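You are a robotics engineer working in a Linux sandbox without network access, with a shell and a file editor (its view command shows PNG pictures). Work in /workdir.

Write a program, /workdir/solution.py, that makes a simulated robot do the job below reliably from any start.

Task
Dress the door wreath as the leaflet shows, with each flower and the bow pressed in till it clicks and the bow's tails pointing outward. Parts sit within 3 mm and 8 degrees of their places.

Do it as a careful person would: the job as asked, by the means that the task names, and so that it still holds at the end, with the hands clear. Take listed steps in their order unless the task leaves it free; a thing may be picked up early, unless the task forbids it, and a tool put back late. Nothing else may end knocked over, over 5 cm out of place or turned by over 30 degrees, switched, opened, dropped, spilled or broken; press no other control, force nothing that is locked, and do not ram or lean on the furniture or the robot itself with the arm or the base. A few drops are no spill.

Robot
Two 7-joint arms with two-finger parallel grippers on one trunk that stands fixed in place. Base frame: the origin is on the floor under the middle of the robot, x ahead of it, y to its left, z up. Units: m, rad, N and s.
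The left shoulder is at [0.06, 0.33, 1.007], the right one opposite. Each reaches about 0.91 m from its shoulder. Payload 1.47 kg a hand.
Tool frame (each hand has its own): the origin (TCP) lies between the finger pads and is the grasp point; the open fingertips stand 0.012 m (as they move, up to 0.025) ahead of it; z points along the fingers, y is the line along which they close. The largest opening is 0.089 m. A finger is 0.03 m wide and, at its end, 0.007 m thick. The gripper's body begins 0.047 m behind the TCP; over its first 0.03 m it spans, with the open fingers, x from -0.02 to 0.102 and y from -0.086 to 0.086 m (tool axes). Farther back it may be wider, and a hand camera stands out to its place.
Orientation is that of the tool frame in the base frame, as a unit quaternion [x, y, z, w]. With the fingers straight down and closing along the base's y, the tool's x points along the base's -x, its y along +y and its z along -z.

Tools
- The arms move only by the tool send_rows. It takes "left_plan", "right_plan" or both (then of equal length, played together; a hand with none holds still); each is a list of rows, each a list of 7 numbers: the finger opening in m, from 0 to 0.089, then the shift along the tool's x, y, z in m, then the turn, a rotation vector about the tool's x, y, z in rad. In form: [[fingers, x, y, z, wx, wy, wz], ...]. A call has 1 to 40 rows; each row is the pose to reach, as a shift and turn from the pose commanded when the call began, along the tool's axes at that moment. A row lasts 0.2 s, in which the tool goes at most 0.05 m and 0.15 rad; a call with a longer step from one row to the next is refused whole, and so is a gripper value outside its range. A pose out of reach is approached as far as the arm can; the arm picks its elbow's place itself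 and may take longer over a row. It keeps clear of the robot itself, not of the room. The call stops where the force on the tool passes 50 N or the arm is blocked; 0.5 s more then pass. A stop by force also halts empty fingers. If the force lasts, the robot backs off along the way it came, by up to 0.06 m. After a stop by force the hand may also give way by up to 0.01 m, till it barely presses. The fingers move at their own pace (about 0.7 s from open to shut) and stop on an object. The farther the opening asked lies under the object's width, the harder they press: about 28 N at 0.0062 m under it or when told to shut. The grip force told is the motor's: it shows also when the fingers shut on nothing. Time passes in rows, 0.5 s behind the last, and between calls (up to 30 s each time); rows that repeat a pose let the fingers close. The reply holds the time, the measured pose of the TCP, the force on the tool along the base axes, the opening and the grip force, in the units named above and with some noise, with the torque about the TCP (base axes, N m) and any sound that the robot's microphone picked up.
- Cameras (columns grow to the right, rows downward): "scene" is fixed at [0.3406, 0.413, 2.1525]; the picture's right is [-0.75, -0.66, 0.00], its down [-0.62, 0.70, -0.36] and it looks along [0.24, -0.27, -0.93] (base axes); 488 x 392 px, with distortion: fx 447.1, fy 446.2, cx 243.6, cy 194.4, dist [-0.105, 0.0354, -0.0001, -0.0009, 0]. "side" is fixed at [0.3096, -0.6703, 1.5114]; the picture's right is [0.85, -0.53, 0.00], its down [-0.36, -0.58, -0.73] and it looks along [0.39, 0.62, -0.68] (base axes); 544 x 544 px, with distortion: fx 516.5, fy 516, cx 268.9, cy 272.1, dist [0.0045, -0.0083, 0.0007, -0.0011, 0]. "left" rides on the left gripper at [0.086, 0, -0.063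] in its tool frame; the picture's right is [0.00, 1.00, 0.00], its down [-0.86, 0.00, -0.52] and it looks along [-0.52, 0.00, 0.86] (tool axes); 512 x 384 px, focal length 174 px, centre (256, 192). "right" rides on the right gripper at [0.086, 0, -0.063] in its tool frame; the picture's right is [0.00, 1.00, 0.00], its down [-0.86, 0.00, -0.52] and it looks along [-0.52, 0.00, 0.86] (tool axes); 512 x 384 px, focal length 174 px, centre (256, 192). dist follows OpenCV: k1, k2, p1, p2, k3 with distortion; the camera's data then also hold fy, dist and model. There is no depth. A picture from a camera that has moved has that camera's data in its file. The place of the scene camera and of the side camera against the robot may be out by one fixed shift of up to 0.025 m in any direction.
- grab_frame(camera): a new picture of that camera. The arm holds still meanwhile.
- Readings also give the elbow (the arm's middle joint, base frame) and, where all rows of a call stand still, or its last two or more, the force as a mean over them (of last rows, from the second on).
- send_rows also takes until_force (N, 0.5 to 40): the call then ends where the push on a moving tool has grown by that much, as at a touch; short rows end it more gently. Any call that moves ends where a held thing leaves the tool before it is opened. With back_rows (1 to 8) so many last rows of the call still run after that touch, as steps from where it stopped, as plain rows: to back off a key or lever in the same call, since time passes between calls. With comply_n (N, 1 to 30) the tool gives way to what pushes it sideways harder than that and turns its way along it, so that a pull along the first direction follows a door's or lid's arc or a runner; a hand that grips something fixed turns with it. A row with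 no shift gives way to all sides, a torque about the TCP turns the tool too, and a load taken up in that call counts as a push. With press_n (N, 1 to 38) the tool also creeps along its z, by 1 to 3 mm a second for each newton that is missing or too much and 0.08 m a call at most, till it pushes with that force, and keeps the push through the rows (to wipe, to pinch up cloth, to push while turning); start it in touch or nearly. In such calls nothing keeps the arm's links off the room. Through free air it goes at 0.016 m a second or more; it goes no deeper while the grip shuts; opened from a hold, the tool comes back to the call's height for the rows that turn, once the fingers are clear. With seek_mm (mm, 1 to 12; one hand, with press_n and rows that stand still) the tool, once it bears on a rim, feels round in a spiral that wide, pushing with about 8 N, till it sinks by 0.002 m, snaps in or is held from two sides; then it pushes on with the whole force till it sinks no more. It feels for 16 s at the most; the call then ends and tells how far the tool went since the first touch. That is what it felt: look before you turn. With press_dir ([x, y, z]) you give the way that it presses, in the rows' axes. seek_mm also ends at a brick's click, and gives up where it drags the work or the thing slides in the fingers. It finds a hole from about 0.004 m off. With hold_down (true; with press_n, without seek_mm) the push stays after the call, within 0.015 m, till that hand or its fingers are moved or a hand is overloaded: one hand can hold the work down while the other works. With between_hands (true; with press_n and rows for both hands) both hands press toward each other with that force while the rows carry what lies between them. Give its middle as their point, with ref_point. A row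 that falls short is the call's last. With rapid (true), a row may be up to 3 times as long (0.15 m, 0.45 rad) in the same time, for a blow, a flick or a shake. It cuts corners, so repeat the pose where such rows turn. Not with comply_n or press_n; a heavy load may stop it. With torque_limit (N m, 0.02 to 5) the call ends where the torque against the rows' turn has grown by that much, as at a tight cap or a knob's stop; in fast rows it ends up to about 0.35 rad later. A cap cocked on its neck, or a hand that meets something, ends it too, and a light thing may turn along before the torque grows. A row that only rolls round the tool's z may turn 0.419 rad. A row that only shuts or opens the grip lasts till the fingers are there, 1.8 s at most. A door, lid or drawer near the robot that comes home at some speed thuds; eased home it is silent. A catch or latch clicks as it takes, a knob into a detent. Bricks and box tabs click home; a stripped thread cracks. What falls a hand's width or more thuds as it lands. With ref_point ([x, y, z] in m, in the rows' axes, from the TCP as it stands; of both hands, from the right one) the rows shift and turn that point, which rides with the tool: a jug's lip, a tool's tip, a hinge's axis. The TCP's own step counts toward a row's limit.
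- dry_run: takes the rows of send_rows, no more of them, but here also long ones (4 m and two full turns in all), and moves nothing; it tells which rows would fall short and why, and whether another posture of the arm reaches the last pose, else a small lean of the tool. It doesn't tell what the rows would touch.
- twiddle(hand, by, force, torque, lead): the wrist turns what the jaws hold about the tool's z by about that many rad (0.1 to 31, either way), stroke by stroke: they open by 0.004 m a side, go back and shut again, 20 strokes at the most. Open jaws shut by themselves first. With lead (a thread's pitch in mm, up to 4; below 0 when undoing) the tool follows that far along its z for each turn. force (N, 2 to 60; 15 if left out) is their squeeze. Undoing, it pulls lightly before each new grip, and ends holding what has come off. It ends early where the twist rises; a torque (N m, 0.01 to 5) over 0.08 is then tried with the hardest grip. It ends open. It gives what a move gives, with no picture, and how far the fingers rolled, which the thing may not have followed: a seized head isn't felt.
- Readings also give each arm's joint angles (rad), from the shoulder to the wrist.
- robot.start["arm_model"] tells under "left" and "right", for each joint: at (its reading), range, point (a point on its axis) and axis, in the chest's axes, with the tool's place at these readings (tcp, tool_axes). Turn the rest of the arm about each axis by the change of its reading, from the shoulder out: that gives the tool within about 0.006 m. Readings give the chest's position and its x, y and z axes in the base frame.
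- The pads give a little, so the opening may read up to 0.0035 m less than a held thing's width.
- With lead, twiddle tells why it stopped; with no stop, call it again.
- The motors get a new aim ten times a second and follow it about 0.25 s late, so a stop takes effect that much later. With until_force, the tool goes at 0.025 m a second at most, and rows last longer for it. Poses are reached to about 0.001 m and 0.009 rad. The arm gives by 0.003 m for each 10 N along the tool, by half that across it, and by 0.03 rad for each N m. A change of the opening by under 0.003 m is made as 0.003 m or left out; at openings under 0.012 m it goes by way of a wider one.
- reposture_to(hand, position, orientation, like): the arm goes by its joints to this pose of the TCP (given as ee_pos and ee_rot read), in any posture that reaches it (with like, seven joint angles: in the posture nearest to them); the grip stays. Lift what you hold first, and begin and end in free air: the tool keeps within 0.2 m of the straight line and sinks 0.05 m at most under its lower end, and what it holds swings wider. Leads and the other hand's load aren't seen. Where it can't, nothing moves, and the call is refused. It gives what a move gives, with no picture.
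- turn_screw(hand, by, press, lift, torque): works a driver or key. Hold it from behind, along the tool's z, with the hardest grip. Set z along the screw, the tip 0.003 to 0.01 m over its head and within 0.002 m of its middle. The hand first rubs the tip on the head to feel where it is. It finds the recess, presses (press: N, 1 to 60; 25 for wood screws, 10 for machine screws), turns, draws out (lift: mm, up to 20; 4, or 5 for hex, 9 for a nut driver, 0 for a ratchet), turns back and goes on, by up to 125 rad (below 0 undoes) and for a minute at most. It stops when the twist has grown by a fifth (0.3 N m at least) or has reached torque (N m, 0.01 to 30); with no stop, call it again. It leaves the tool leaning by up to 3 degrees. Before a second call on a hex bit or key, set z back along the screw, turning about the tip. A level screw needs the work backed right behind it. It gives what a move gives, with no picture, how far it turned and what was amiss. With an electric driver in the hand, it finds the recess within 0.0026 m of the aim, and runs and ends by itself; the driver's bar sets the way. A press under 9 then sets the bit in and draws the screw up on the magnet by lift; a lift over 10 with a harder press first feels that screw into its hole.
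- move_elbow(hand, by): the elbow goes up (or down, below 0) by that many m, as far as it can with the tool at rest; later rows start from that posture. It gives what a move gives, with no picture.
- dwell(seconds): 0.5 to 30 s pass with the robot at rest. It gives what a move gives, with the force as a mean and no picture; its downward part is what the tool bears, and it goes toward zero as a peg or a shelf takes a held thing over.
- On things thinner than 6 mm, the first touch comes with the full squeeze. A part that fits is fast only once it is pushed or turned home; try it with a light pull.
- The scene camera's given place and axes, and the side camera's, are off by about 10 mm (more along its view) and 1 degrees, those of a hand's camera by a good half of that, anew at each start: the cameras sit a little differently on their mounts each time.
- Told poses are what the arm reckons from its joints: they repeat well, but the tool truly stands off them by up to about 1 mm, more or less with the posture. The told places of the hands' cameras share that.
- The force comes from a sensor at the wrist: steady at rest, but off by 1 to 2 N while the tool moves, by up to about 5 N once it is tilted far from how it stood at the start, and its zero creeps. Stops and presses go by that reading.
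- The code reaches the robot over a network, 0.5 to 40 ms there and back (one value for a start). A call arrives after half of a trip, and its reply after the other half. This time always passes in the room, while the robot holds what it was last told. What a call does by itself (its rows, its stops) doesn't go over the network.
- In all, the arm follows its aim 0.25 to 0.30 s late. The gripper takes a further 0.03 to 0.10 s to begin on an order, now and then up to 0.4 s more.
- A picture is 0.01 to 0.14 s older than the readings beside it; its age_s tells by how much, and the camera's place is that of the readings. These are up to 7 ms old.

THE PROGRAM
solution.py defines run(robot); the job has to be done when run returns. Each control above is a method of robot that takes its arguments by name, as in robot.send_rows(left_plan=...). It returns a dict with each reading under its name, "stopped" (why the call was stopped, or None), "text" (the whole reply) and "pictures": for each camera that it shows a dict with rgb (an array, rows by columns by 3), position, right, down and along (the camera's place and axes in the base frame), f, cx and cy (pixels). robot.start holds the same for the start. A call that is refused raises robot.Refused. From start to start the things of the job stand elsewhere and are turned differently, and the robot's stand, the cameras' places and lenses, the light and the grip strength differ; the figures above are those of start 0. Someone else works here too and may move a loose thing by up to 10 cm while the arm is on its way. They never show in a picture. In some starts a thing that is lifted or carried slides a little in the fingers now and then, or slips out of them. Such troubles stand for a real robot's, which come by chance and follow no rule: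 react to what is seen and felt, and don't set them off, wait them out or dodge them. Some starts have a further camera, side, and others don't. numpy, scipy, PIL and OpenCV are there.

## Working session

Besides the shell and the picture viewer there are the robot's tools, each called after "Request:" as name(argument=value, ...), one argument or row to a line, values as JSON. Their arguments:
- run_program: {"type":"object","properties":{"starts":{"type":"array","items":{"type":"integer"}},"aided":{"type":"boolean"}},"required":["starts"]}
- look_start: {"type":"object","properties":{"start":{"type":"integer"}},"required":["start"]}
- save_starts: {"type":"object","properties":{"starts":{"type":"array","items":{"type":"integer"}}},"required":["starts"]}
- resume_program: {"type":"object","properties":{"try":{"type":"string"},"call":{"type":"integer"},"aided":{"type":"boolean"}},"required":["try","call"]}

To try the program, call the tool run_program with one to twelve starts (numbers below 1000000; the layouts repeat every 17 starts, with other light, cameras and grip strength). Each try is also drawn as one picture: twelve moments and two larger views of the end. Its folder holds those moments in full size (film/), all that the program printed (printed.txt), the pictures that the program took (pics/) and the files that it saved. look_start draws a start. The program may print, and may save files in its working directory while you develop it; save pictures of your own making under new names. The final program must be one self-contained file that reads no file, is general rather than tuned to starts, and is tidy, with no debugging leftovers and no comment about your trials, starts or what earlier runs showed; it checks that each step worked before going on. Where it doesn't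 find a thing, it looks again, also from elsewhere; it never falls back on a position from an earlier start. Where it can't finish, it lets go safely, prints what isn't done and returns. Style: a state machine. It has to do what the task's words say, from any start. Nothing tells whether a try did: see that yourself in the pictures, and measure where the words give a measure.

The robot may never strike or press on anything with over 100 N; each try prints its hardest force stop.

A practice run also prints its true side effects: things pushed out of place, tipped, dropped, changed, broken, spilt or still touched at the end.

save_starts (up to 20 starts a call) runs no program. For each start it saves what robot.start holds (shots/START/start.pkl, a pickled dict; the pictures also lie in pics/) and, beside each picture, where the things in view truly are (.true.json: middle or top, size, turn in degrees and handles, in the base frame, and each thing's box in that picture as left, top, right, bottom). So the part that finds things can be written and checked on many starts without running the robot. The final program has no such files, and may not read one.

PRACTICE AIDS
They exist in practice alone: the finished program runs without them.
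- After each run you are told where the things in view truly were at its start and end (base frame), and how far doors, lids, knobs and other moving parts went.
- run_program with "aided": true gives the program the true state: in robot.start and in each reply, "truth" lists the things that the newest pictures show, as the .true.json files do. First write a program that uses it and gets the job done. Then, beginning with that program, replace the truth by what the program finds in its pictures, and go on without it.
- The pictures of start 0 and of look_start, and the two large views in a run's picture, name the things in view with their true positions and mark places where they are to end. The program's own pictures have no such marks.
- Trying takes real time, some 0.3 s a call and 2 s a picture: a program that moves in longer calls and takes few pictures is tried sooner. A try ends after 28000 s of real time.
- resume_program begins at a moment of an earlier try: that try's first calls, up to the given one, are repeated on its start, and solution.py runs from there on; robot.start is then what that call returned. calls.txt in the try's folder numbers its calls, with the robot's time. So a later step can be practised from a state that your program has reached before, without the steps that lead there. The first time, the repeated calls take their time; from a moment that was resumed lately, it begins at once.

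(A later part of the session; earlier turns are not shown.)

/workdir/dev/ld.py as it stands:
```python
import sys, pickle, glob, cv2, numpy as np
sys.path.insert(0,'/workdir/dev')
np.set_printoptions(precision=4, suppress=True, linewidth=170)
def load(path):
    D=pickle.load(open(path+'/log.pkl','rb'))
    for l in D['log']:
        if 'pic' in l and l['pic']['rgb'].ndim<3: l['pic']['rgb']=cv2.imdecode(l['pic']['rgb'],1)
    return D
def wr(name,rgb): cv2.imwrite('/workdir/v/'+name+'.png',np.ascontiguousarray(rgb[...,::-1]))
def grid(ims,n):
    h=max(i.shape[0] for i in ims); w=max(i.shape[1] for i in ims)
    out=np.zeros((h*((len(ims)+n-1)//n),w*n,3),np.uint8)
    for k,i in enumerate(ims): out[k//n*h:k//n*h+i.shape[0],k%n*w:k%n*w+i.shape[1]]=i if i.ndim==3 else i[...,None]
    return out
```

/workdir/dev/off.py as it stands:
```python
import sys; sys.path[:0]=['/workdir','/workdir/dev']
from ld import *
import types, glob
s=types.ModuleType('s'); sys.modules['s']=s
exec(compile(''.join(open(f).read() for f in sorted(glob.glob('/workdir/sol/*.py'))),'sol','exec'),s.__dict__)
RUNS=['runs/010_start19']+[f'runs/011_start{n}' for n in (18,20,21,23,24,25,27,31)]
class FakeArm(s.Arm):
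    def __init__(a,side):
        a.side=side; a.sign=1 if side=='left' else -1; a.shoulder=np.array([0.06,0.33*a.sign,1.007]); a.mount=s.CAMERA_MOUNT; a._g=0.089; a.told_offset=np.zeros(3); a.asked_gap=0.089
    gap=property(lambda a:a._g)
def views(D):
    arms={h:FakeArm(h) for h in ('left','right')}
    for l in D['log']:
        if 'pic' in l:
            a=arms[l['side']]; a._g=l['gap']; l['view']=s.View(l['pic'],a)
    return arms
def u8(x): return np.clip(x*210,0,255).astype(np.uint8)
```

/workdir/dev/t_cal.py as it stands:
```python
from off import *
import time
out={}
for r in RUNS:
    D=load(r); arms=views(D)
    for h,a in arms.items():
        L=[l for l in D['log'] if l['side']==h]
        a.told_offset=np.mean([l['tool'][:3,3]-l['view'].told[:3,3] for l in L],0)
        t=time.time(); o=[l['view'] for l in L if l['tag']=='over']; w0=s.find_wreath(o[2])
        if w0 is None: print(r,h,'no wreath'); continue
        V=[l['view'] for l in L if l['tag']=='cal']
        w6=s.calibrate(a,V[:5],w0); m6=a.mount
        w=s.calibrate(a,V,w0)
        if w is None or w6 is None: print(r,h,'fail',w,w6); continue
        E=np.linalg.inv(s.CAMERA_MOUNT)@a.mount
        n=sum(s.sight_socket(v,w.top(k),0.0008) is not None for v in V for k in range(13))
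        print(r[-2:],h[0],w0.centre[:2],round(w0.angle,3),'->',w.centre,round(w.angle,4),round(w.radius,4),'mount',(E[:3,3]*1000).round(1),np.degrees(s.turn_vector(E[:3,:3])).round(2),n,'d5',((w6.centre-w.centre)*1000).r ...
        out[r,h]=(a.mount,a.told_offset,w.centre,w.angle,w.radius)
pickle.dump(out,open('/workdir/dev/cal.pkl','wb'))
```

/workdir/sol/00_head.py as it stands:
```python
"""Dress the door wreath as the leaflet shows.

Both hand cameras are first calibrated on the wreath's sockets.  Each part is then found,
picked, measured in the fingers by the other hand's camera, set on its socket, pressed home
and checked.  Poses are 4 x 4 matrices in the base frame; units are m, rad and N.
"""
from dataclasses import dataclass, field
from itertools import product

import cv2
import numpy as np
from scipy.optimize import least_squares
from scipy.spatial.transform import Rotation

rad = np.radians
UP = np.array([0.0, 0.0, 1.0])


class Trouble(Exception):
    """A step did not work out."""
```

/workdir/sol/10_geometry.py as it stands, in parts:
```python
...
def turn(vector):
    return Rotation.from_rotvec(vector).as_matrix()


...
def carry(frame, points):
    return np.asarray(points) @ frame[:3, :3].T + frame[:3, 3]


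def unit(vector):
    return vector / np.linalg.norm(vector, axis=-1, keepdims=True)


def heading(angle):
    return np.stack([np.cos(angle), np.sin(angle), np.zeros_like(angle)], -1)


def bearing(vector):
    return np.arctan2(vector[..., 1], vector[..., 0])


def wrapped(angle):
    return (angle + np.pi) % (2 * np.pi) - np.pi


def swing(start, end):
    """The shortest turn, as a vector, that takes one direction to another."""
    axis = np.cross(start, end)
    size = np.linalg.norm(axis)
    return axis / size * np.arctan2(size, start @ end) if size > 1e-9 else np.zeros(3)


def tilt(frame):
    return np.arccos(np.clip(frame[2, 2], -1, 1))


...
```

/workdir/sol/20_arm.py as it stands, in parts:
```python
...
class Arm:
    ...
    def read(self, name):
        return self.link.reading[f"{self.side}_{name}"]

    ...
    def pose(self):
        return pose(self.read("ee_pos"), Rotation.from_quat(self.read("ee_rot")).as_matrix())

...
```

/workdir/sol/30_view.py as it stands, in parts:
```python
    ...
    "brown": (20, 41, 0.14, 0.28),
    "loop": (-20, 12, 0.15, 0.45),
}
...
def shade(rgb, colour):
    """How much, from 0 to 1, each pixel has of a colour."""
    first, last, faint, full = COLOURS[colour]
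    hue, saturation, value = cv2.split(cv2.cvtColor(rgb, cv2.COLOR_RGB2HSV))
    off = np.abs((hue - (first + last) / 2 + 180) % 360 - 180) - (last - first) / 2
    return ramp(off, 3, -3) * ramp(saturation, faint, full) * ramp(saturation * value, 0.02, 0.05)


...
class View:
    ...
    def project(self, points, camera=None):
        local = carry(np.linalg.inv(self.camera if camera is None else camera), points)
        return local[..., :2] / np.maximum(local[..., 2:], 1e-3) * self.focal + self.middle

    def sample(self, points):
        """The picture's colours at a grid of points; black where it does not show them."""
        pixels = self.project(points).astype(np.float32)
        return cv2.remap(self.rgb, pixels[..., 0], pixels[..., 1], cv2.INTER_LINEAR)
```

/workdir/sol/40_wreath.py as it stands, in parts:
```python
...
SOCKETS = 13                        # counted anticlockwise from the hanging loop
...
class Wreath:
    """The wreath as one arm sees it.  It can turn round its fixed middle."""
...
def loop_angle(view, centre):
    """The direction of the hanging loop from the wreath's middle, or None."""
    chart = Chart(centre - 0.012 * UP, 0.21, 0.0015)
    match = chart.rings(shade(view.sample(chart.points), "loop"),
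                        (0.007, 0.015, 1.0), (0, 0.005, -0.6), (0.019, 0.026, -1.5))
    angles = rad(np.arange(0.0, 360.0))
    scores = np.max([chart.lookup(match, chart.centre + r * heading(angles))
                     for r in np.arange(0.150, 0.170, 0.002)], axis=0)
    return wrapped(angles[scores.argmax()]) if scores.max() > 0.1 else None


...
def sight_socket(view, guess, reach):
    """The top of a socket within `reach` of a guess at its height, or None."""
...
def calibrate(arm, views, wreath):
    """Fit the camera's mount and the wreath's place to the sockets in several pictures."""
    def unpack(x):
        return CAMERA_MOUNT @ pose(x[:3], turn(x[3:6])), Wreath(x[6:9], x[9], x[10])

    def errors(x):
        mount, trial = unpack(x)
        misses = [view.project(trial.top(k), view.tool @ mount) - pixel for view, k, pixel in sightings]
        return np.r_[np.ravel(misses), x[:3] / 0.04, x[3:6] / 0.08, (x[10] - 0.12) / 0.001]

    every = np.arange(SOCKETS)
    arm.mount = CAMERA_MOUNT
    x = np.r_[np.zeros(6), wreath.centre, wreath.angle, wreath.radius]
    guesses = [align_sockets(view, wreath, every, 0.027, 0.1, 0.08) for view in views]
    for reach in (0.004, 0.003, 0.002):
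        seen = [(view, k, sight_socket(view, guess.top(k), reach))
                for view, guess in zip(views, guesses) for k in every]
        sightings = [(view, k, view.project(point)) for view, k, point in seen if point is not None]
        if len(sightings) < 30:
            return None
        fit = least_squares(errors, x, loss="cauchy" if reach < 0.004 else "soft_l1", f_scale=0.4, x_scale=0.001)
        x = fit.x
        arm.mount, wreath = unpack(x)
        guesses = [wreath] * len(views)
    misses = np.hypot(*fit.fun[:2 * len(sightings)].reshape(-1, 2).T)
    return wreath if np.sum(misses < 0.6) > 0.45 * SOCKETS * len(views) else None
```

```bash
cd /workdir && python - <<'EOF'
s=open('sol/40_wreath.py').read()
s=s.replace('''        misses = [view.project(trial.top(k), view.tool @ mount) - pixel for view, k, pixel in sightings]
        return np.r_[np.ravel(misses), x[:3] / 0.04, x[3:6] / 0.08, (x[10] - 0.12) / 0.001]
''','''        expected = np.array([view.project(trial.top(every), view.tool @ mount) for view in views])
        return np.r_[(expected - pixels)[seen].ravel(), x[:3] / 0.04, x[3:6] / 0.05, (x[10] - 0.12) / 0.0005]
''')
s=s.replace('''        seen = [(view, k, sight_socket(view, guess.top(k), reach))
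                for view, guess in zip(views, guesses) for k in every]
        sightings = [(view, k, view.project(point)) for view, k, point in seen if point is not None]
        if len(sightings) < 30:
            return None
''','''        pixels = np.full((len(views), SOCKETS, 2), np.nan)
        for n, k in product(range(len(views)), every):
            top = sight_socket(views[n], guesses[n].top(k), reach)
            if top is not None:
                pixels[n, k] = views[n].project(top)
        seen = np.isfinite(pixels[..., 0])
        if seen.mean() < 0.4:
            return None
''')
s=s.replace('''    misses = np.hypot(*fit.fun[:2 * len(sightings)].reshape(-1, 2).T)
    return wreath if np.sum(misses < 0.6) > 0.45 * SOCKETS * len(views) else None
''','''    misses = np.hypot(*fit.fun[:2 * seen.sum()].reshape(-1, 2).T)
    return wreath if np.sum(misses < 0.7) > 0.4 * seen.size else None
''')
s=s.replace('''(0.007, 0.015, 1.0), (0, 0.005, -0.6), (0.019, 0.026, -1.5))''','''(0.008, 0.016, 1.0), (0, 0.005, -1.0), (0.020, 0.027, -1.5))''')
s=s.replace("return wrapped(angles[scores.argmax()]) if scores.max() > 0.1 else None","if DEBUG: print('loop',np.round([scores.max(),np.roll(scores,-scores.argmax())[12:-12].max()],2))\n    return wrapped(angles[scores.argmax()]) if scores.max() > 0.1 else None")
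open('sol/40_wreath.py','w').write(s)
s=open('sol/30_view.py').read()
s=s.replace('"loop": (-20, 12, 0.15, 0.45)','"loop": (-25, 10, 0.06, 0.24)')
open('sol/30_view.py','w').write(s)
s=open('sol/00_head.py').read()
s=s.replace("rad = np.radians\n","DEBUG = False\nrad = np.radians\n")
open('sol/00_head.py','w').write(s)
EOF
sed -i 's/^out={}/out={}; s.DEBUG=True/; s/w6=s.calibrate(a,V\[:5\],w0); m6=a.mount/pass/; s/ or w6 is None//; s/,w6); continue/); continue/; s/,.d5.,((w6.centre-w.centre)\*1000).round(1),((m6-a.mount)\[:3,3\]\*1000).round(1)//' dev/t_cal.py; python dev/t_cal.py | paste - - | cut -c1-170
cat > sol/50_parts.py <<'EOF'

# ---------------------------------------------------------------------------- the parts

@dataclass(eq=False)
class Kind:
    """A kind of part.  Its frame has the origin at the foot and z up the stem."""
    name: str
    colours: tuple          # the first is the colour that it is found by
    pieces: list            # convex pieces: (points, index of the colour or None)
    head: float             # height of the middle of that colour
    size: float             # radius of the patch of that colour
    width: float            # across the fingers' usual hold
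    pinch: float            # height of that hold
    height: float
    lean: float = 0.0       # its tilt when it lies on its side
    round: bool = True      # whether it looks the same when turned about its stem


def lathe(*profile):
    """Points on rings, given as (radius, height) in mm."""
    circle = heading(np.arange(20) * np.pi / 10)
    return 0.001 * np.concatenate([r * circle + h * UP for r, h in profile])


def mirrored(points):
    """A piece given in mm, and its mirror image across the part's x axis."""
    return [0.001 * np.array(points) * [1, side, 1] for side in (1, -1)]


STEM = lathe((2.2, 0), (3, 1), (3, 20))


def gerbera(colour):
    pieces = [(STEM, 1), (lathe((6, 20), (10.5, 25)), 1),
              (lathe((11, 25), (24.6, 26.5), (24.6, 28), (18, 32)), 0), (lathe((7, 33), (4, 35.5)), None)]
    return Kind(f"{colour} gerbera", (colour, "green"), pieces, 0.029, 0.025, 0.0515, 0.027, 0.036, rad(47))


def rose(colour):
    pieces = [(STEM, 1), (lathe((5, 20), (8, 24)), 1),
              (lathe((9, 24), (15, 28.5), (17, 33), (17, 38), (14, 43)), 0)]
    return Kind(f"{colour} rose", (colour, "green"), pieces, 0.034, 0.016, 0.0352, 0.034, 0.044, rad(63))


def daisy():
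    pieces = [(STEM, 1), (lathe((6, 20), (10.5, 25)), 1),
              (lathe((11, 25), (20.5, 26.5), (20.5, 28), (15, 32)), None), (lathe((6.3, 32.5), (4, 35.5)), 0)]
    return Kind("daisy", ("amber", "green"), pieces, 0.034, 0.0063, 0.0433, 0.027, 0.036, rad(53))


def collar():
    leaf = np.concatenate(mirrored([(11, 2.5, 2), (22, 6.5, 3), (31, 7.8, 3), (36.5, 5.5, 2), (39, 2, 2)]))
    pieces = [(leaf @ turn(UP * k * 2 * np.pi / 7).T, 0) for k in range(7)]
    return Kind("collar", ("green",), pieces + [(lathe((10, 0), (10, 10)), 0), (lathe((6, 10)), None)],
                0.003, 0.033, 0.0215, 0.008, 0.010, round=False)


def bow():
    """The tails point along its x axis."""
    loop = [(x * side, y, z) for x, y, z in [(4, 6, 26), (4, 6, 33), (9, 22, 22), (9, 22, 37), (11, 29.5, 30)]
            for side in (1, -1)]
    knot = 0.001 * np.array(list(product((-7.5, 7.5), (-6, 6), (23, 37))))
    inner, outer = [(5, 0, 27), (5, 6, 27), (28, 12, 25), (36, 8, 24)], [(5, 0, 27), (5, 6, 27), (31, 19, 24), (28, 12, 25)]
    pieces = [(points, 0) for points in mirrored(loop) + mirrored(inner) + mirrored(outer) + [knot]]
    return Kind("bow", ("blue", "green"), pieces + [(STEM, 1)], 0.030, 0.021, 0.0595, 0.030, 0.038, rad(33), False)


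COLLAR, DAISY, BOW = collar(), daisy(), bow()
YELLOW, RED, PINK, PURPLE = gerbera("yellow"), gerbera("red"), rose("pink"), rose("purple")
KINDS = (COLLAR, YELLOW, RED, PINK, PURPLE, DAISY, BOW)


class Window:
    """A square cut from a picture round a part, for matching the part's outline.

    Poses are taken in `frame`: the base frame, or the tool frame of a hand that holds the part.
    """
    HALF, CELL, FINE = 52, 0.001, 4

    def __init__(self, view, kind, centre, frame=np.eye(4)):
        camera = view.camera
        sight = carry(frame, centre) - camera[:3, 3]
        camera = pose(camera[:3, 3], turn(swing(camera[:3, 2], unit(sight))) @ camera[:3, :3])
        self.kind, self.depth = kind, np.linalg.norm(sight)
        self.from_frame = np.linalg.inv(camera) @ frame
        v, u = np.mgrid[-self.HALF:self.HALF, -self.HALF:self.HALF] + 0.5
        self.rgb = view.sample(carry(camera, np.dstack([u * self.CELL, v * self.CELL, 0 * u + self.depth])))
        self.seen = np.dstack([shade(self.rgb, colour) for colour in kind.colours])
        brightest, spread = self.rgb.max(-1), np.ptp(self.rgb, axis=-1)
        black = (brightest < 0.33) & (spread < 0.02 + 0.1 * brightest)      # fingers, or beyond the picture
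        self.weight = 1 - cv2.dilate(cv2.erode(black.astype(np.float32), np.ones((2, 2))), np.ones((4, 4)))[..., None]

    def draw(self, part):
        local = self.from_frame @ part
        canvas = np.zeros((2 * self.HALF * self.FINE,) * 2 + (3,), np.uint8)
        pieces = [(carry(local, points), colour) for points, colour in self.kind.pieces]
        for points, colour in sorted(pieces, key=lambda piece: -np.linalg.norm(piece[0].mean(0))):
            cells = points[:, :2] / np.maximum(points[:, 2:], 0.01) * self.depth / self.CELL + self.HALF
            outline = cv2.convexHull(np.round(8 * (cells * self.FINE - 0.5)).astype(np.int32))
            cv2.fillConvexPoly(canvas, outline, [255 * (colour == k) for k in range(3)], cv2.LINE_8, 3)
        small = cv2.resize(canvas, (2 * self.HALF,) * 2, interpolation=cv2.INTER_AREA)
        return small[..., :len(self.kind.colours)] * np.float32(1 / 255)

    def errors(self, part, blur):
        return cv2.GaussianBlur((self.draw(part) - self.seen) * self.weight, (0, 0), blur).ravel()

    def overlap(self, part):
        """How well, from 0 to 1, the drawn part and the colours in and near it agree."""
        drawn = self.draw(part)
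        near = cv2.dilate(drawn, np.ones((9, 9))).reshape(drawn.shape) * self.weight
        return np.sum(np.minimum(drawn, self.seen) * near) / (np.sum(np.maximum(drawn, self.seen) * near) + 1)

    def ray(self, reach):
        """The camera's place and its line of sight to the middle of the part's main colour."""
        v, u = (np.mgrid[-self.HALF:self.HALF, -self.HALF:self.HALF] + 0.5) * self.CELL
        middle = np.zeros(2)
        for radius in (reach + 0.015, reach + 0.008, reach + 0.004):
            mass = self.seen[..., 0] ** 2 * (np.hypot(u - middle[0], v - middle[1]) < radius) + 1e-9
            middle = np.array([np.sum(mass * u), np.sum(mass * v)]) / mass.sum()
        camera = np.linalg.inv(self.from_frame)
        return camera[:3, 3], camera[:3, :3] @ unit(np.r_[middle, self.depth])


def misfit(windows, part, blur=1.5):
    return sum(np.sum(window.errors(part, blur) ** 2) for window in windows)


def refine(windows, part, blurs=(2.5, 2.5, 1.5, 1.5, 0.8, 0.8, 0.8), free=None):
    """The pose near `part` whose outlines best match the windows, by damped Gauss-Newton steps."""
    kind = windows[0].kind
    free = range(5 if kind.round else 6) if free is None else free
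    steps = np.diag([0.0006] * 3 + [0.035] * 3)[list(free)]
    head = pose(UP * kind.head)

    def nudged(change):
        return part @ head @ pose(change[:3], turn(change[3:])) @ np.linalg.inv(head)

    def errors(trial):
        return np.concatenate([window.errors(trial, blur) for window in windows])

    for blur in blurs:
        now = errors(part)
        slopes = np.array([errors(nudged(step)) - now for step in steps])
        change = np.linalg.solve(slopes @ slopes.T + 0.01 * np.eye(len(steps)), -slopes @ now)
        change *= min(1, 8 / np.abs(change).max(initial=1e-9))
        part = min((nudged(share * change @ steps) for share in (0, 0.5, 1, 2)), key=lambda p: np.sum(errors(p) ** 2))
    return part


def resting_turns(kind):
    """Rotations in which a part may have come to rest."""
    spins = [turn(UP * angle) for angle in np.arange(16) * np.pi / 8]
    if kind is COLLAR:
        return [turn(UP * angle) for angle in np.arange(5) * 2 * np.pi / 35]
    leaning = [spin @ turn([0, kind.lean, 0]) for spin in spins]
    if kind is BOW:
        return spins + leaning + [spin @ turn([0, -rad(70), 0]) for spin in spins]
    return [np.eye(3), turn([np.pi, 0, 0])] + leaning


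def fit_resting(views, kind, guess):
    """The pose of a part lying near `guess`, from pictures of it, and how well it matches."""
    rays = [Window(view, kind, guess).ray(kind.size) for view in views]
    planes = [np.eye(3) - np.outer(line, line) for _, line in rays]
    head = np.linalg.solve(sum(planes) + 0.01 * np.eye(3),
                           sum(plane @ eye for plane, (eye, _) in zip(planes, rays)) + 0.01 * guess)
    windows = [Window(view, kind, head) for view in views]
    trials = [pose(head - kind.head * rotation[:, 2], rotation) for rotation in resting_turns(kind)]
    trials = sorted(trials, key=lambda trial: misfit(windows, trial, 2.5))[:2] + trials[:1]
    part = min((refine(windows, trial, (2.5, 2.5, 1.5)) for trial in trials), key=lambda p: misfit(windows, p))
    part = refine(windows, part, (1.5, 0.8, 0.8, 0.8))
    return part, min(window.overlap(part) for window in windows)

EOF
cat >> dev/off.py <<'EOF'
def kind_of(name):
    for k,n in [(s.COLLAR,'collar'),(s.DAISY,'daisy'),(s.BOW,'bow'),(s.YELLOW,'yellow'),(s.RED,'red'),(s.PINK,'pink'),(s.PURPLE,'purple')]:
        if n in name: return k
def calibrated(r):
    C=pickle.load(open('/workdir/dev/cal.pkl','rb')); D=load(r); arms=views(D); D['w']={}
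    for h,a in arms.items(): a.mount,a.told_offset,c,an,ra=C[r,h]; D['w'][h]=s.Wreath(c,an,ra)
    D['arms']=arms; return D
def groups(D):
    G={}
    for l in D['log']:
        if l['tag'][0]=='part': G.setdefault((l['tag'][1],tuple(l['tag'][2]),l['tag'][3],l['tag'][4]),[]).append(l['view'])
    return G
def overlay(w,part,z=2):
    im=cv2.resize(u8(w.rgb*(0.6+0.4*w.weight)),None,fx=z,fy=z,interpolation=cv2.INTER_CUBIC); d=w.draw(part)
    for c in range(d.shape[2]):
        m=(cv2.resize(d[...,c],None,fx=z,fy=z)>0.5).astype(np.uint8); cv2.drawContours(im,cv2.findContours(m,cv2.RETR_LIST,cv2.CHAIN_APPROX_NONE)[0],-1,[(0,255,255),(255,0,255),(255,255,0)][c],1)
    return im
EOF
cat > dev/t_fit.py <<'EOF'
from off import *
import time
from multiprocessing import Pool
cv2.setNumThreads(1)
def job(r):
    D=calibrated(r); out=[]; rng=np.random.default_rng(1)
    for (n,c,yaw,tl),V in groups(D).items():
        k=kind_of(n)
        if len(sys.argv)>1 and not any(a in k.name for a in sys.argv[1:]): continue
        t=time.time(); g=np.array(c)+[0,0,0.008*(k is not s.COLLAR)]+rng.normal(0,0.003,3)
        P,q=s.fit_resting(V,k,g); t=time.time()-t
        out.append(dict(r=r,k=k.name,c=np.array(c),yaw=yaw,tilt=tl,P=P,q=q,t=t,e=(s.carry(P,[0,0,k.height/2])-c)*1000,ims=[overlay(s.Window(v,k,s.carry(P,[0,0,k.head])),P) for v in V]))
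    return out
R=sum(Pool(2).map(job,RUNS),[]); pickle.dump(R,open('/workdir/dev/fits.pkl','wb'))
for k in s.KINDS:
  for ly in (0,1):
    X=[x for x in R if x['k']==k.name and (x['tilt']>20)==ly]
    if not X: continue
    e=np.array([x['e'] for x in X]); dt=np.array([np.degrees(s.tilt(x['P']))-x['tilt'] for x in X]); q=np.array([x['q'] for x in X])
    print(k.name.ljust(15),ly,len(X),'e med',np.median(e,0).round(1),'mad',(1.5*np.median(abs(e-np.median(e,0)),0)).round(1),'max',abs(e).max(0).round(1),'dtilt',np.median(dt).round(1),abs(dt).max().round(1),'q',q.min().round(2),np.median(q).round(2),'t',round(np.mean([x['t'] for x in X]),1))
EOF
time python dev/t_fit.py
```

```text
loop [0.45 0.  ]	19 l [ 0.675 -0.033] 0.035 -> [ 0.6808 -0.0484  0.7669] 0.0006 0.1199 mount [ 7.4  4.6 -6.4] [0.78 0.62 0.61] 75 3.5
loop [0.51 0.  ]	19 r [ 0.672 -0.051] 0.0 -> [ 0.6806 -0.0499  0.7678] 0.0037 0.1201 mount [-0.3 -2.8 -1.2] [-0.46 -0.2  -0.53] 49 3.6
loop [0.48 0.  ]	18 l [0.672 0.15 ] -0.017 -> [0.679  0.1497 0.7671] 0.0057 0.1202 mount [ 1.   1.6 -5.1] [ 0.36  0.26 -0.29] 78 3.2
loop [0.57 0.  ]	18 r [0.678 0.132] 0.017 -> [0.6799 0.1496 0.7661] -0.003 0.12 mount [-3.7  5.6  4.2] [ 0.32 -0.7   0.19] 75 2.6
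loop [0.59 0.  ]	20 l [0.675 0.06 ] -0.052 -> [0.6796 0.0504 0.766 ] -0.0018 0.12 mount [ 1.2 -1.4  5.1] [ 0.22 -0.04 -0.15] 80 3.4
loop [0.34 0.  ]	20 r [0.675 0.054] -0.035 -> [0.6798 0.0503 0.7672] 0.0072 0.1201 mount [ 4.3  2.6 -9.4] [ 0.    0.08 -0.42] 63 3.3
loop [0.49 0.  ]	21 l [ 0.684 -0.057] 0.017 -> [ 0.6803 -0.0507  0.7672] 0.0054 0.12 mount [-0.6  3.3 10. ] [-0.12 -0.47 -0.1 ] 52 2.7
loop [0.52 0.  ]	21 r [ 0.672 -0.045] 0.0 -> [ 0.6802 -0.0498  0.7646] 0.0019 0.1215 mount [ 1.2 -0.1 -4.7] [-0.19  0.25  0.17] 56 2.9
loop [0.53 0.  ]	23 l [0.675 0.051] 0.0 -> [0.6801 0.05   0.7666] 0.0005 0.12 mount [ 1.   4.2 -7.4] [ 0.34  0.28 -0.13] 80 2.8
loop [0.5 0. ]	23 r [0.672 0.054] 0.0 -> [0.6798 0.0496 0.7666] -0.0015 0.1203 mount [ 5.1 -1.1 -4.5] [-0.22  0.68 -0.24] 69 3.7
loop [0.58 0.  ]	24 l [0.672 0.045] -0.017 -> [0.6801 0.0501 0.767 ] 0.0022 0.1201 mount [-2.6 -3.7 -9.4] [-0.12 -0.12 -0.86] 82 2.9
loop [0.5 0. ]	24 r [0.672 0.051] 0.0 -> [0.6801 0.0504 0.7677] 0.0038 0.12 mount [ 3.8 -0.7 -4.9] [-0.15  0.07 -0.04] 80 2.6
loop [0.52 0.03]	25 l [ 0.672 -0.042] 0.017 -> [ 0.6794 -0.0503  0.766 ] -0.0004 0.1201 mount [ 2.2 -1.5 -3.3] [0.09 0.26 0.31] 80 2.8
loop [0.59 0.01]	25 r [ 0.672 -0.048] 0.0 -> [ 0.6784 -0.0496  0.7656] 0.0018 0.1199 mount [-2.   1.3 -0.3] [0.01 0.24 0.03] 70 2.9
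loop [0.51 0.  ]	27 l [0.669 0.042] 0.0 -> [0.6798 0.0505 0.7672] 0.0275 0.1199 mount [-4.2 -4.8 -6.7] [ 0.13 -0.22 -1.91] 51 2.7
loop [0.45 0.  ]	27 r [0.672 0.057] 0.0 -> [0.6802 0.0502 0.7665] -0.0037 0.1201 mount [0.9 0.4 1.2] [0.03 0.61 0.72] 47 2.7
loop [0.54 0.  ]	31 l [ 0.684 -0.045] 0.0 -> [ 0.6792 -0.0504  0.7664] 0.0011 0.12 mount [ 3.1  2.  12.7] [-0.12 -0.05  0.33] 66 2.6
loop [0.53 0.  ]	31 r [ 0.675 -0.045] 0.0 -> [ 0.6798 -0.0494  0.7672] 0.0027 0.12 mount [ 0.2  1.1 -4. ] [-0.35 -0.05  0.42] 71 3.0
collar          0 36 e med [-0.1  0.1  0.2] mad [0.7 0.8 0.6] max [1.5 1.8 2.6] dtilt 1.0 3.6 q 0.69 0.81 t 0.3
yellow gerbera  0 17 e med [ 0.  -0.3  2.5] mad [0.5 0.9 1. ] max [ 2.3  6.9 35.5] dtilt 2.1 65.2 q 0.0 0.83 t 0.3
yellow gerbera  1 1 e med [-2.2  1.  -0.7] mad [0. 0. 0.] max [2.2 1.  0.7] dtilt -6.2 6.2 q 0.89 0.89 t 0.3
red gerbera     0 18 e med [-0.2 -0.   2.5] mad [0.4 0.4 0.8] max [1.2 1.4 4.1] dtilt 2.1 3.8 q 0.82 0.83 t 0.3
pink rose       0 1 e med [-3.3 -0.3  0. ] mad [0. 0. 0.] max [3.3 0.3 0. ] dtilt 10.8 10.8 q 0.87 0.87 t 0.3
pink rose       1 17 e med [ 0.6  0.  -1.6] mad [1.4 1.4 1.1] max [2.7 1.7 5.1] dtilt -1.9 3.5 q 0.77 0.86 t 0.3
purple rose     0 1 e med [-2.4  0.1  1.6] mad [0. 0. 0.] max [2.4 0.1 1.6] dtilt 9.2 9.2 q 0.82 0.82 t 0.3
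purple rose     1 8 e med [ 1.1  0.8 -1.2] mad [1.3 1.2 0.5] max [2.1 2.  2.8] dtilt -1.1 5.2 q 0.82 0.86 t 0.3
daisy           0 33 e med [0.6 0.  0.9] mad [0.7 0.6 0.6] max [3.5 1.7 2.2] dtilt 3.3 11.9 q 0.53 0.88 t 0.3
daisy           1 3 e med [-0.7 -0.4  0. ] mad [0.4 0.  0.1] max [1.4 1.9 0.2] dtilt -4.2 4.7 q 0.64 0.71 t 0.3
bow             0 9 e med [-1.4  5.   1.3] mad [14.1  7.   1. ] max [13.3 12.6  2.3] dtilt 0.8 4.3 q 0.53 0.83 t 0.4
real	0m28.902s
user	0m52.287s
sys	0m0.891s
```

```bash
cd /workdir && cat > dev/t_show.py <<'EOF'
from off import *
R=pickle.load(open('/workdir/dev/fits.pkl','rb')); ims=[]
for k in s.KINDS:
    X=sorted([x for x in R if x['k']==k.name],key=lambda x:x['q'])
    if not X: continue
    for x in (X[0],X[len(X)//2]):
        im=x['ims'][0].copy(); cv2.putText(im,x['r'][-2:]+' %.2f'%x['q'],(3,14),0,0.5,(255,0,0)); ims+=[im]+x['ims'][1:]
wr('a',grid(ims,6))
EOF
python dev/t_show.py
```

```text
(no output)
```

View /workdir/v/a.png

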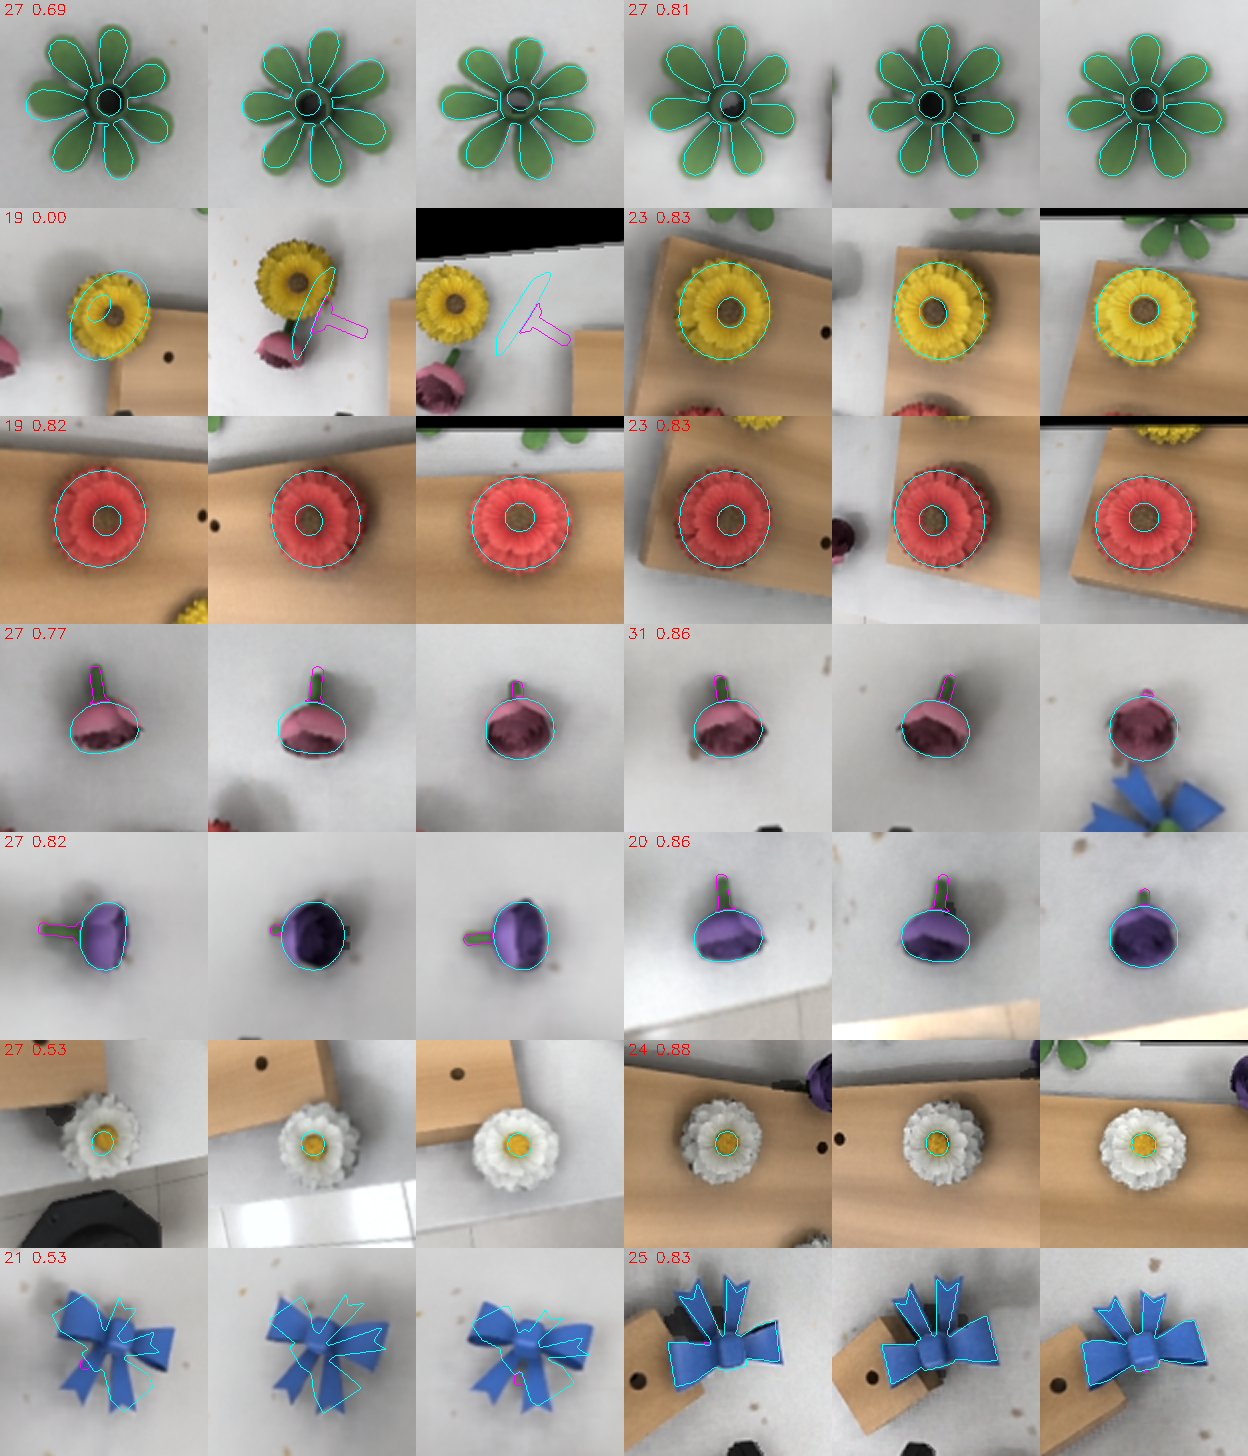

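```bash
cd /workdir && python - <<'EOF'
s=open('sol/50_parts.py').read()
s=s.replace("    head: float             # height of the middle of that colour\n","    head: np.ndarray        # the middle of that colour\n")
s=s.replace("pieces, 0.029, 0.025","pieces, 0.029 * UP, 0.025").replace("pieces, 0.034, 0.016","pieces, 0.034 * UP, 0.016").replace("pieces, 0.034, 0.0063","pieces, 0.034 * UP, 0.0063").replace("0.003, 0.033, 0.0215","0.003 * UP, 0.033, 0.0215").replace("[(STEM, 1)], 0.030, 0.021","[(STEM, 1)], np.array([0.005, 0, 0.029]), 0.03")
s=s.replace("head = pose(UP * kind.head)","head = pose(kind.head)").replace("head - kind.head * rotation[:, 2]","head - rotation @ kind.head")
open('sol/50_parts.py','w').write(s)
EOF
sed -i 's/s.carry(P,\[0,0,k.head\])/s.carry(P,k.head)/' dev/t_fit.py
cat > dev/t_shape.py <<'EOF'
from off import *
from multiprocessing import Pool
from itertools import product
cv2.setNumThreads(1)
L=s.lathe; M=s.mirrored; UP=s.UP
def ger(p): return [(s.STEM,1),(L((6,20),(10.5,25)),1),(L((11,25),(p[0],p[1]),(p[0],p[1]+1.5),(18,32)),0),(L((p[2],p[3]),(4,p[4])),None)]
def ros(p): return [(L((2.2,0),(p[9],1),(p[9],20)),1),(L((p[10],20),(8,24)),1),(L((9,p[0]),(p[1],p[2]),(p[3],p[4]),(p[5],p[6]),(p[7],p[8])),0)]
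def dai(p): return [(s.STEM,1),(L((6,20),(10.5,25)),1),(L((11,25),(20.5,26.5),(20.5,28),(15,31)),None),(L((p[0],p[1]),(4,p[2])),0)]
def col(p):
    leaf=np.concatenate(M([(10,p[0],p[1]),(22,p[2],p[3]),(31,p[4],p[3]),(36,p[5],p[6]),(p[7],2,p[6])]))
    return [(leaf@s.turn(UP*k*2*np.pi/7).T,0) for k in range(7)]+[(L((p[8],0),(p[8],10)),0),(L((p[9],p[10])),None)]
def bow(p):
    loop=[(x*sd,y,z) for x,y,z in [(p[0],6,26),(p[0],6,33),(p[1],22,p[2]),(p[1],22,p[3]),(p[4],p[5],p[6])] for sd in (1,-1)]
    knot=0.001*np.array(list(product((-p[7],p[7]),(-6,6),(23,p[8]))))
    root=[(5,p[9],p[10]),(5,p[11],p[10])]; notch=(p[12],p[13],p[14])
    return [(q,0) for q in M(loop)+M(root+[notch,(p[15],p[16],p[14])])+M(root+[notch,(p[17],p[18],p[14])])+[knot]]+[(s.STEM,1)]
CFG={'gerbera':(ger,[24.6,26.5,7,33,35.5]),'rose':(ros,[24,15,28.5,17,33,17,38,14,43,3,5]),'daisy':(dai,[6.3,32.5,35.5]),'collar':(col,[2.5,2,6.5,3,7.8,5.5,2,39,10,6,10]),'bow':(bow,[4,9,22,37,11,29.5,30,7.5,37,0,27,6,28,12,25,36,8,31,19])}
def job(name):
    f,p=CFG[name]; p=np.array(p,float); p0=p.copy(); S=[]
    for r in RUNS:
        if r[-2:] in ('21','27','19'): continue
        D=calibrated(r)
        for (n,c,yaw,tl),V in groups(D).items():
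            k=kind_of(n)
            if name not in k.name or 0<tl<20: continue
            P,q=s.fit_resting(V,k,np.array(c)+[0,0,0.008*(k is not s.COLLAR)])
            if q<0.7: continue
            if tl==0:
                H=s.carry(P,k.head); R=s.turn(s.swing(P[:3,2],UP))@P[:3,:3]; H[2]=c[2]-k.height/2+k.head[2]
            else:
                H=s.carry(P,k.head); b=s.bearing(P[:3,2]); R=s.turn(UP*b)@s.turn([0,np.radians(tl),0]); H[2]=c[2]+(k.head[2]-k.height/2)*np.cos(np.radians(tl))
            S.append([[s.Window(v,k,H) for v in V],s.pose(H-R@k.head,R),k,c,yaw,tl])
    S=S[:24]
    def setp(p):
        for x in S: x[2].pieces=f(p)
    def err(x,P): return np.concatenate([w.errors(P,0.8) for w in x[0]])
    for it in range(7):
        setp(p)
        for x in S:
            P=x[1]; H=s.carry(P,x[2].head)
            def nud(d): Q=s.turn(UP*d[2]*0.03); return s.pose(H+Q@(P[:3,3]-H)+[d[0]*0.0006,d[1]*0.0006,0],Q@P[:3,:3])
            e=err(x,P); J=np.array([err(x,nud(d))-err(x,nud(-d)) for d in np.eye(3)])/2
            x[1]=nud(np.linalg.solve(J@J.T+0.3*np.eye(3),-J@e))
        A=0;b=0;c=0
        for x in S:
            setp(p); e=err(x,x[1]); J=[]
            for d in np.eye(len(p))*0.5:
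                setp(p+d); a=err(x,x[1]); setp(p-d); J.append(a-err(x,x[1]))
            J=np.array(J); A=A+J@J.T; b=b+J@e; c+=e@e
        lam=0.6*len(S); p=p+np.linalg.solve(A+2*lam*np.eye(len(p)),-b-lam*(p-p0))
        if it in (0,6): print(name,len(S),round(c/len(S)),p.round(1))
    e=np.array([np.linalg.inv(x[1])[:3]@np.r_[x[3],1] for x in S])*1000; print(name,'truth centre in part frame',e.mean(0).round(1),e.std(0).round(1))
    if name=='bow': print([round(float(np.degrees(s.wrapped(s.bearing(x[1][:3,0])-np.radians(x[4]-90)))),1) for x in S])
Pool(2).map(job,sys.argv[1:] or list(CFG),1)
EOF
time python dev/t_shape.py
```

```text
gerbera 23 564 [25.9 26.9  6.5 33.2 35.4]
gerbera 23 127 [26.5 27.2  6.4 33.3 35.3]
gerbera truth centre in part frame [ 0.2  0.2 18. ] [0.5 0.5 0.2]
collar 24 532 [ 2.7  1.8  7.4  3.1  8.4  6.6  2.4 39.1  9.7  6.3  8.7]
collar 24 275 [ 2.8  1.7  7.6  3.   8.5  7.1  2.5 39.1  9.4  6.6  7.1]
collar truth centre in part frame [ 0.2 -0.2  5. ] [0.6 0.6 0. ]
rose 18 145 [23.9 14.9 28.3 16.4 33.  16.6 38.1 13.9 42.7  2.6  4.5]
rose 18 117 [23.5 14.9 27.6 16.2 33.  16.2 38.3 13.9 42.2  2.6  4.3]
rose truth centre in part frame [ 0.5 -0.5 22.7] [0.3 0.7 0.6]
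daisy 22 177 [ 6.5 32.9 35.5]
daisy 22 173 [ 6.6 33.1 35.5]
daisy truth centre in part frame [ 0.2 -0.  18. ] [0.6 0.5 0.2]
bow 6 298 [ 4.3  9.2 23.6 37.8 11.4 29.6 30.7  6.9 36.8 -0.1 26.   7.1 29.7 12.6 24.7 37.3  7.6 32.2 20.2]
bow 6 91 [ 4.3  9.  24.8 38.8 12.1 29.5 31.   6.3 36.6 -0.2 24.9  7.7 31.8 12.7 24.2 37.4  7.2 32.6 20.3]
bow truth centre in part frame [13.  -0.6 19. ] [0.6 0.6 0. ]
[0.0, 0.0, -0.3, -0.1, -0.3, -0.2]
real	1m1.150s
user	1m55.598s
sys	0m1.829s
```

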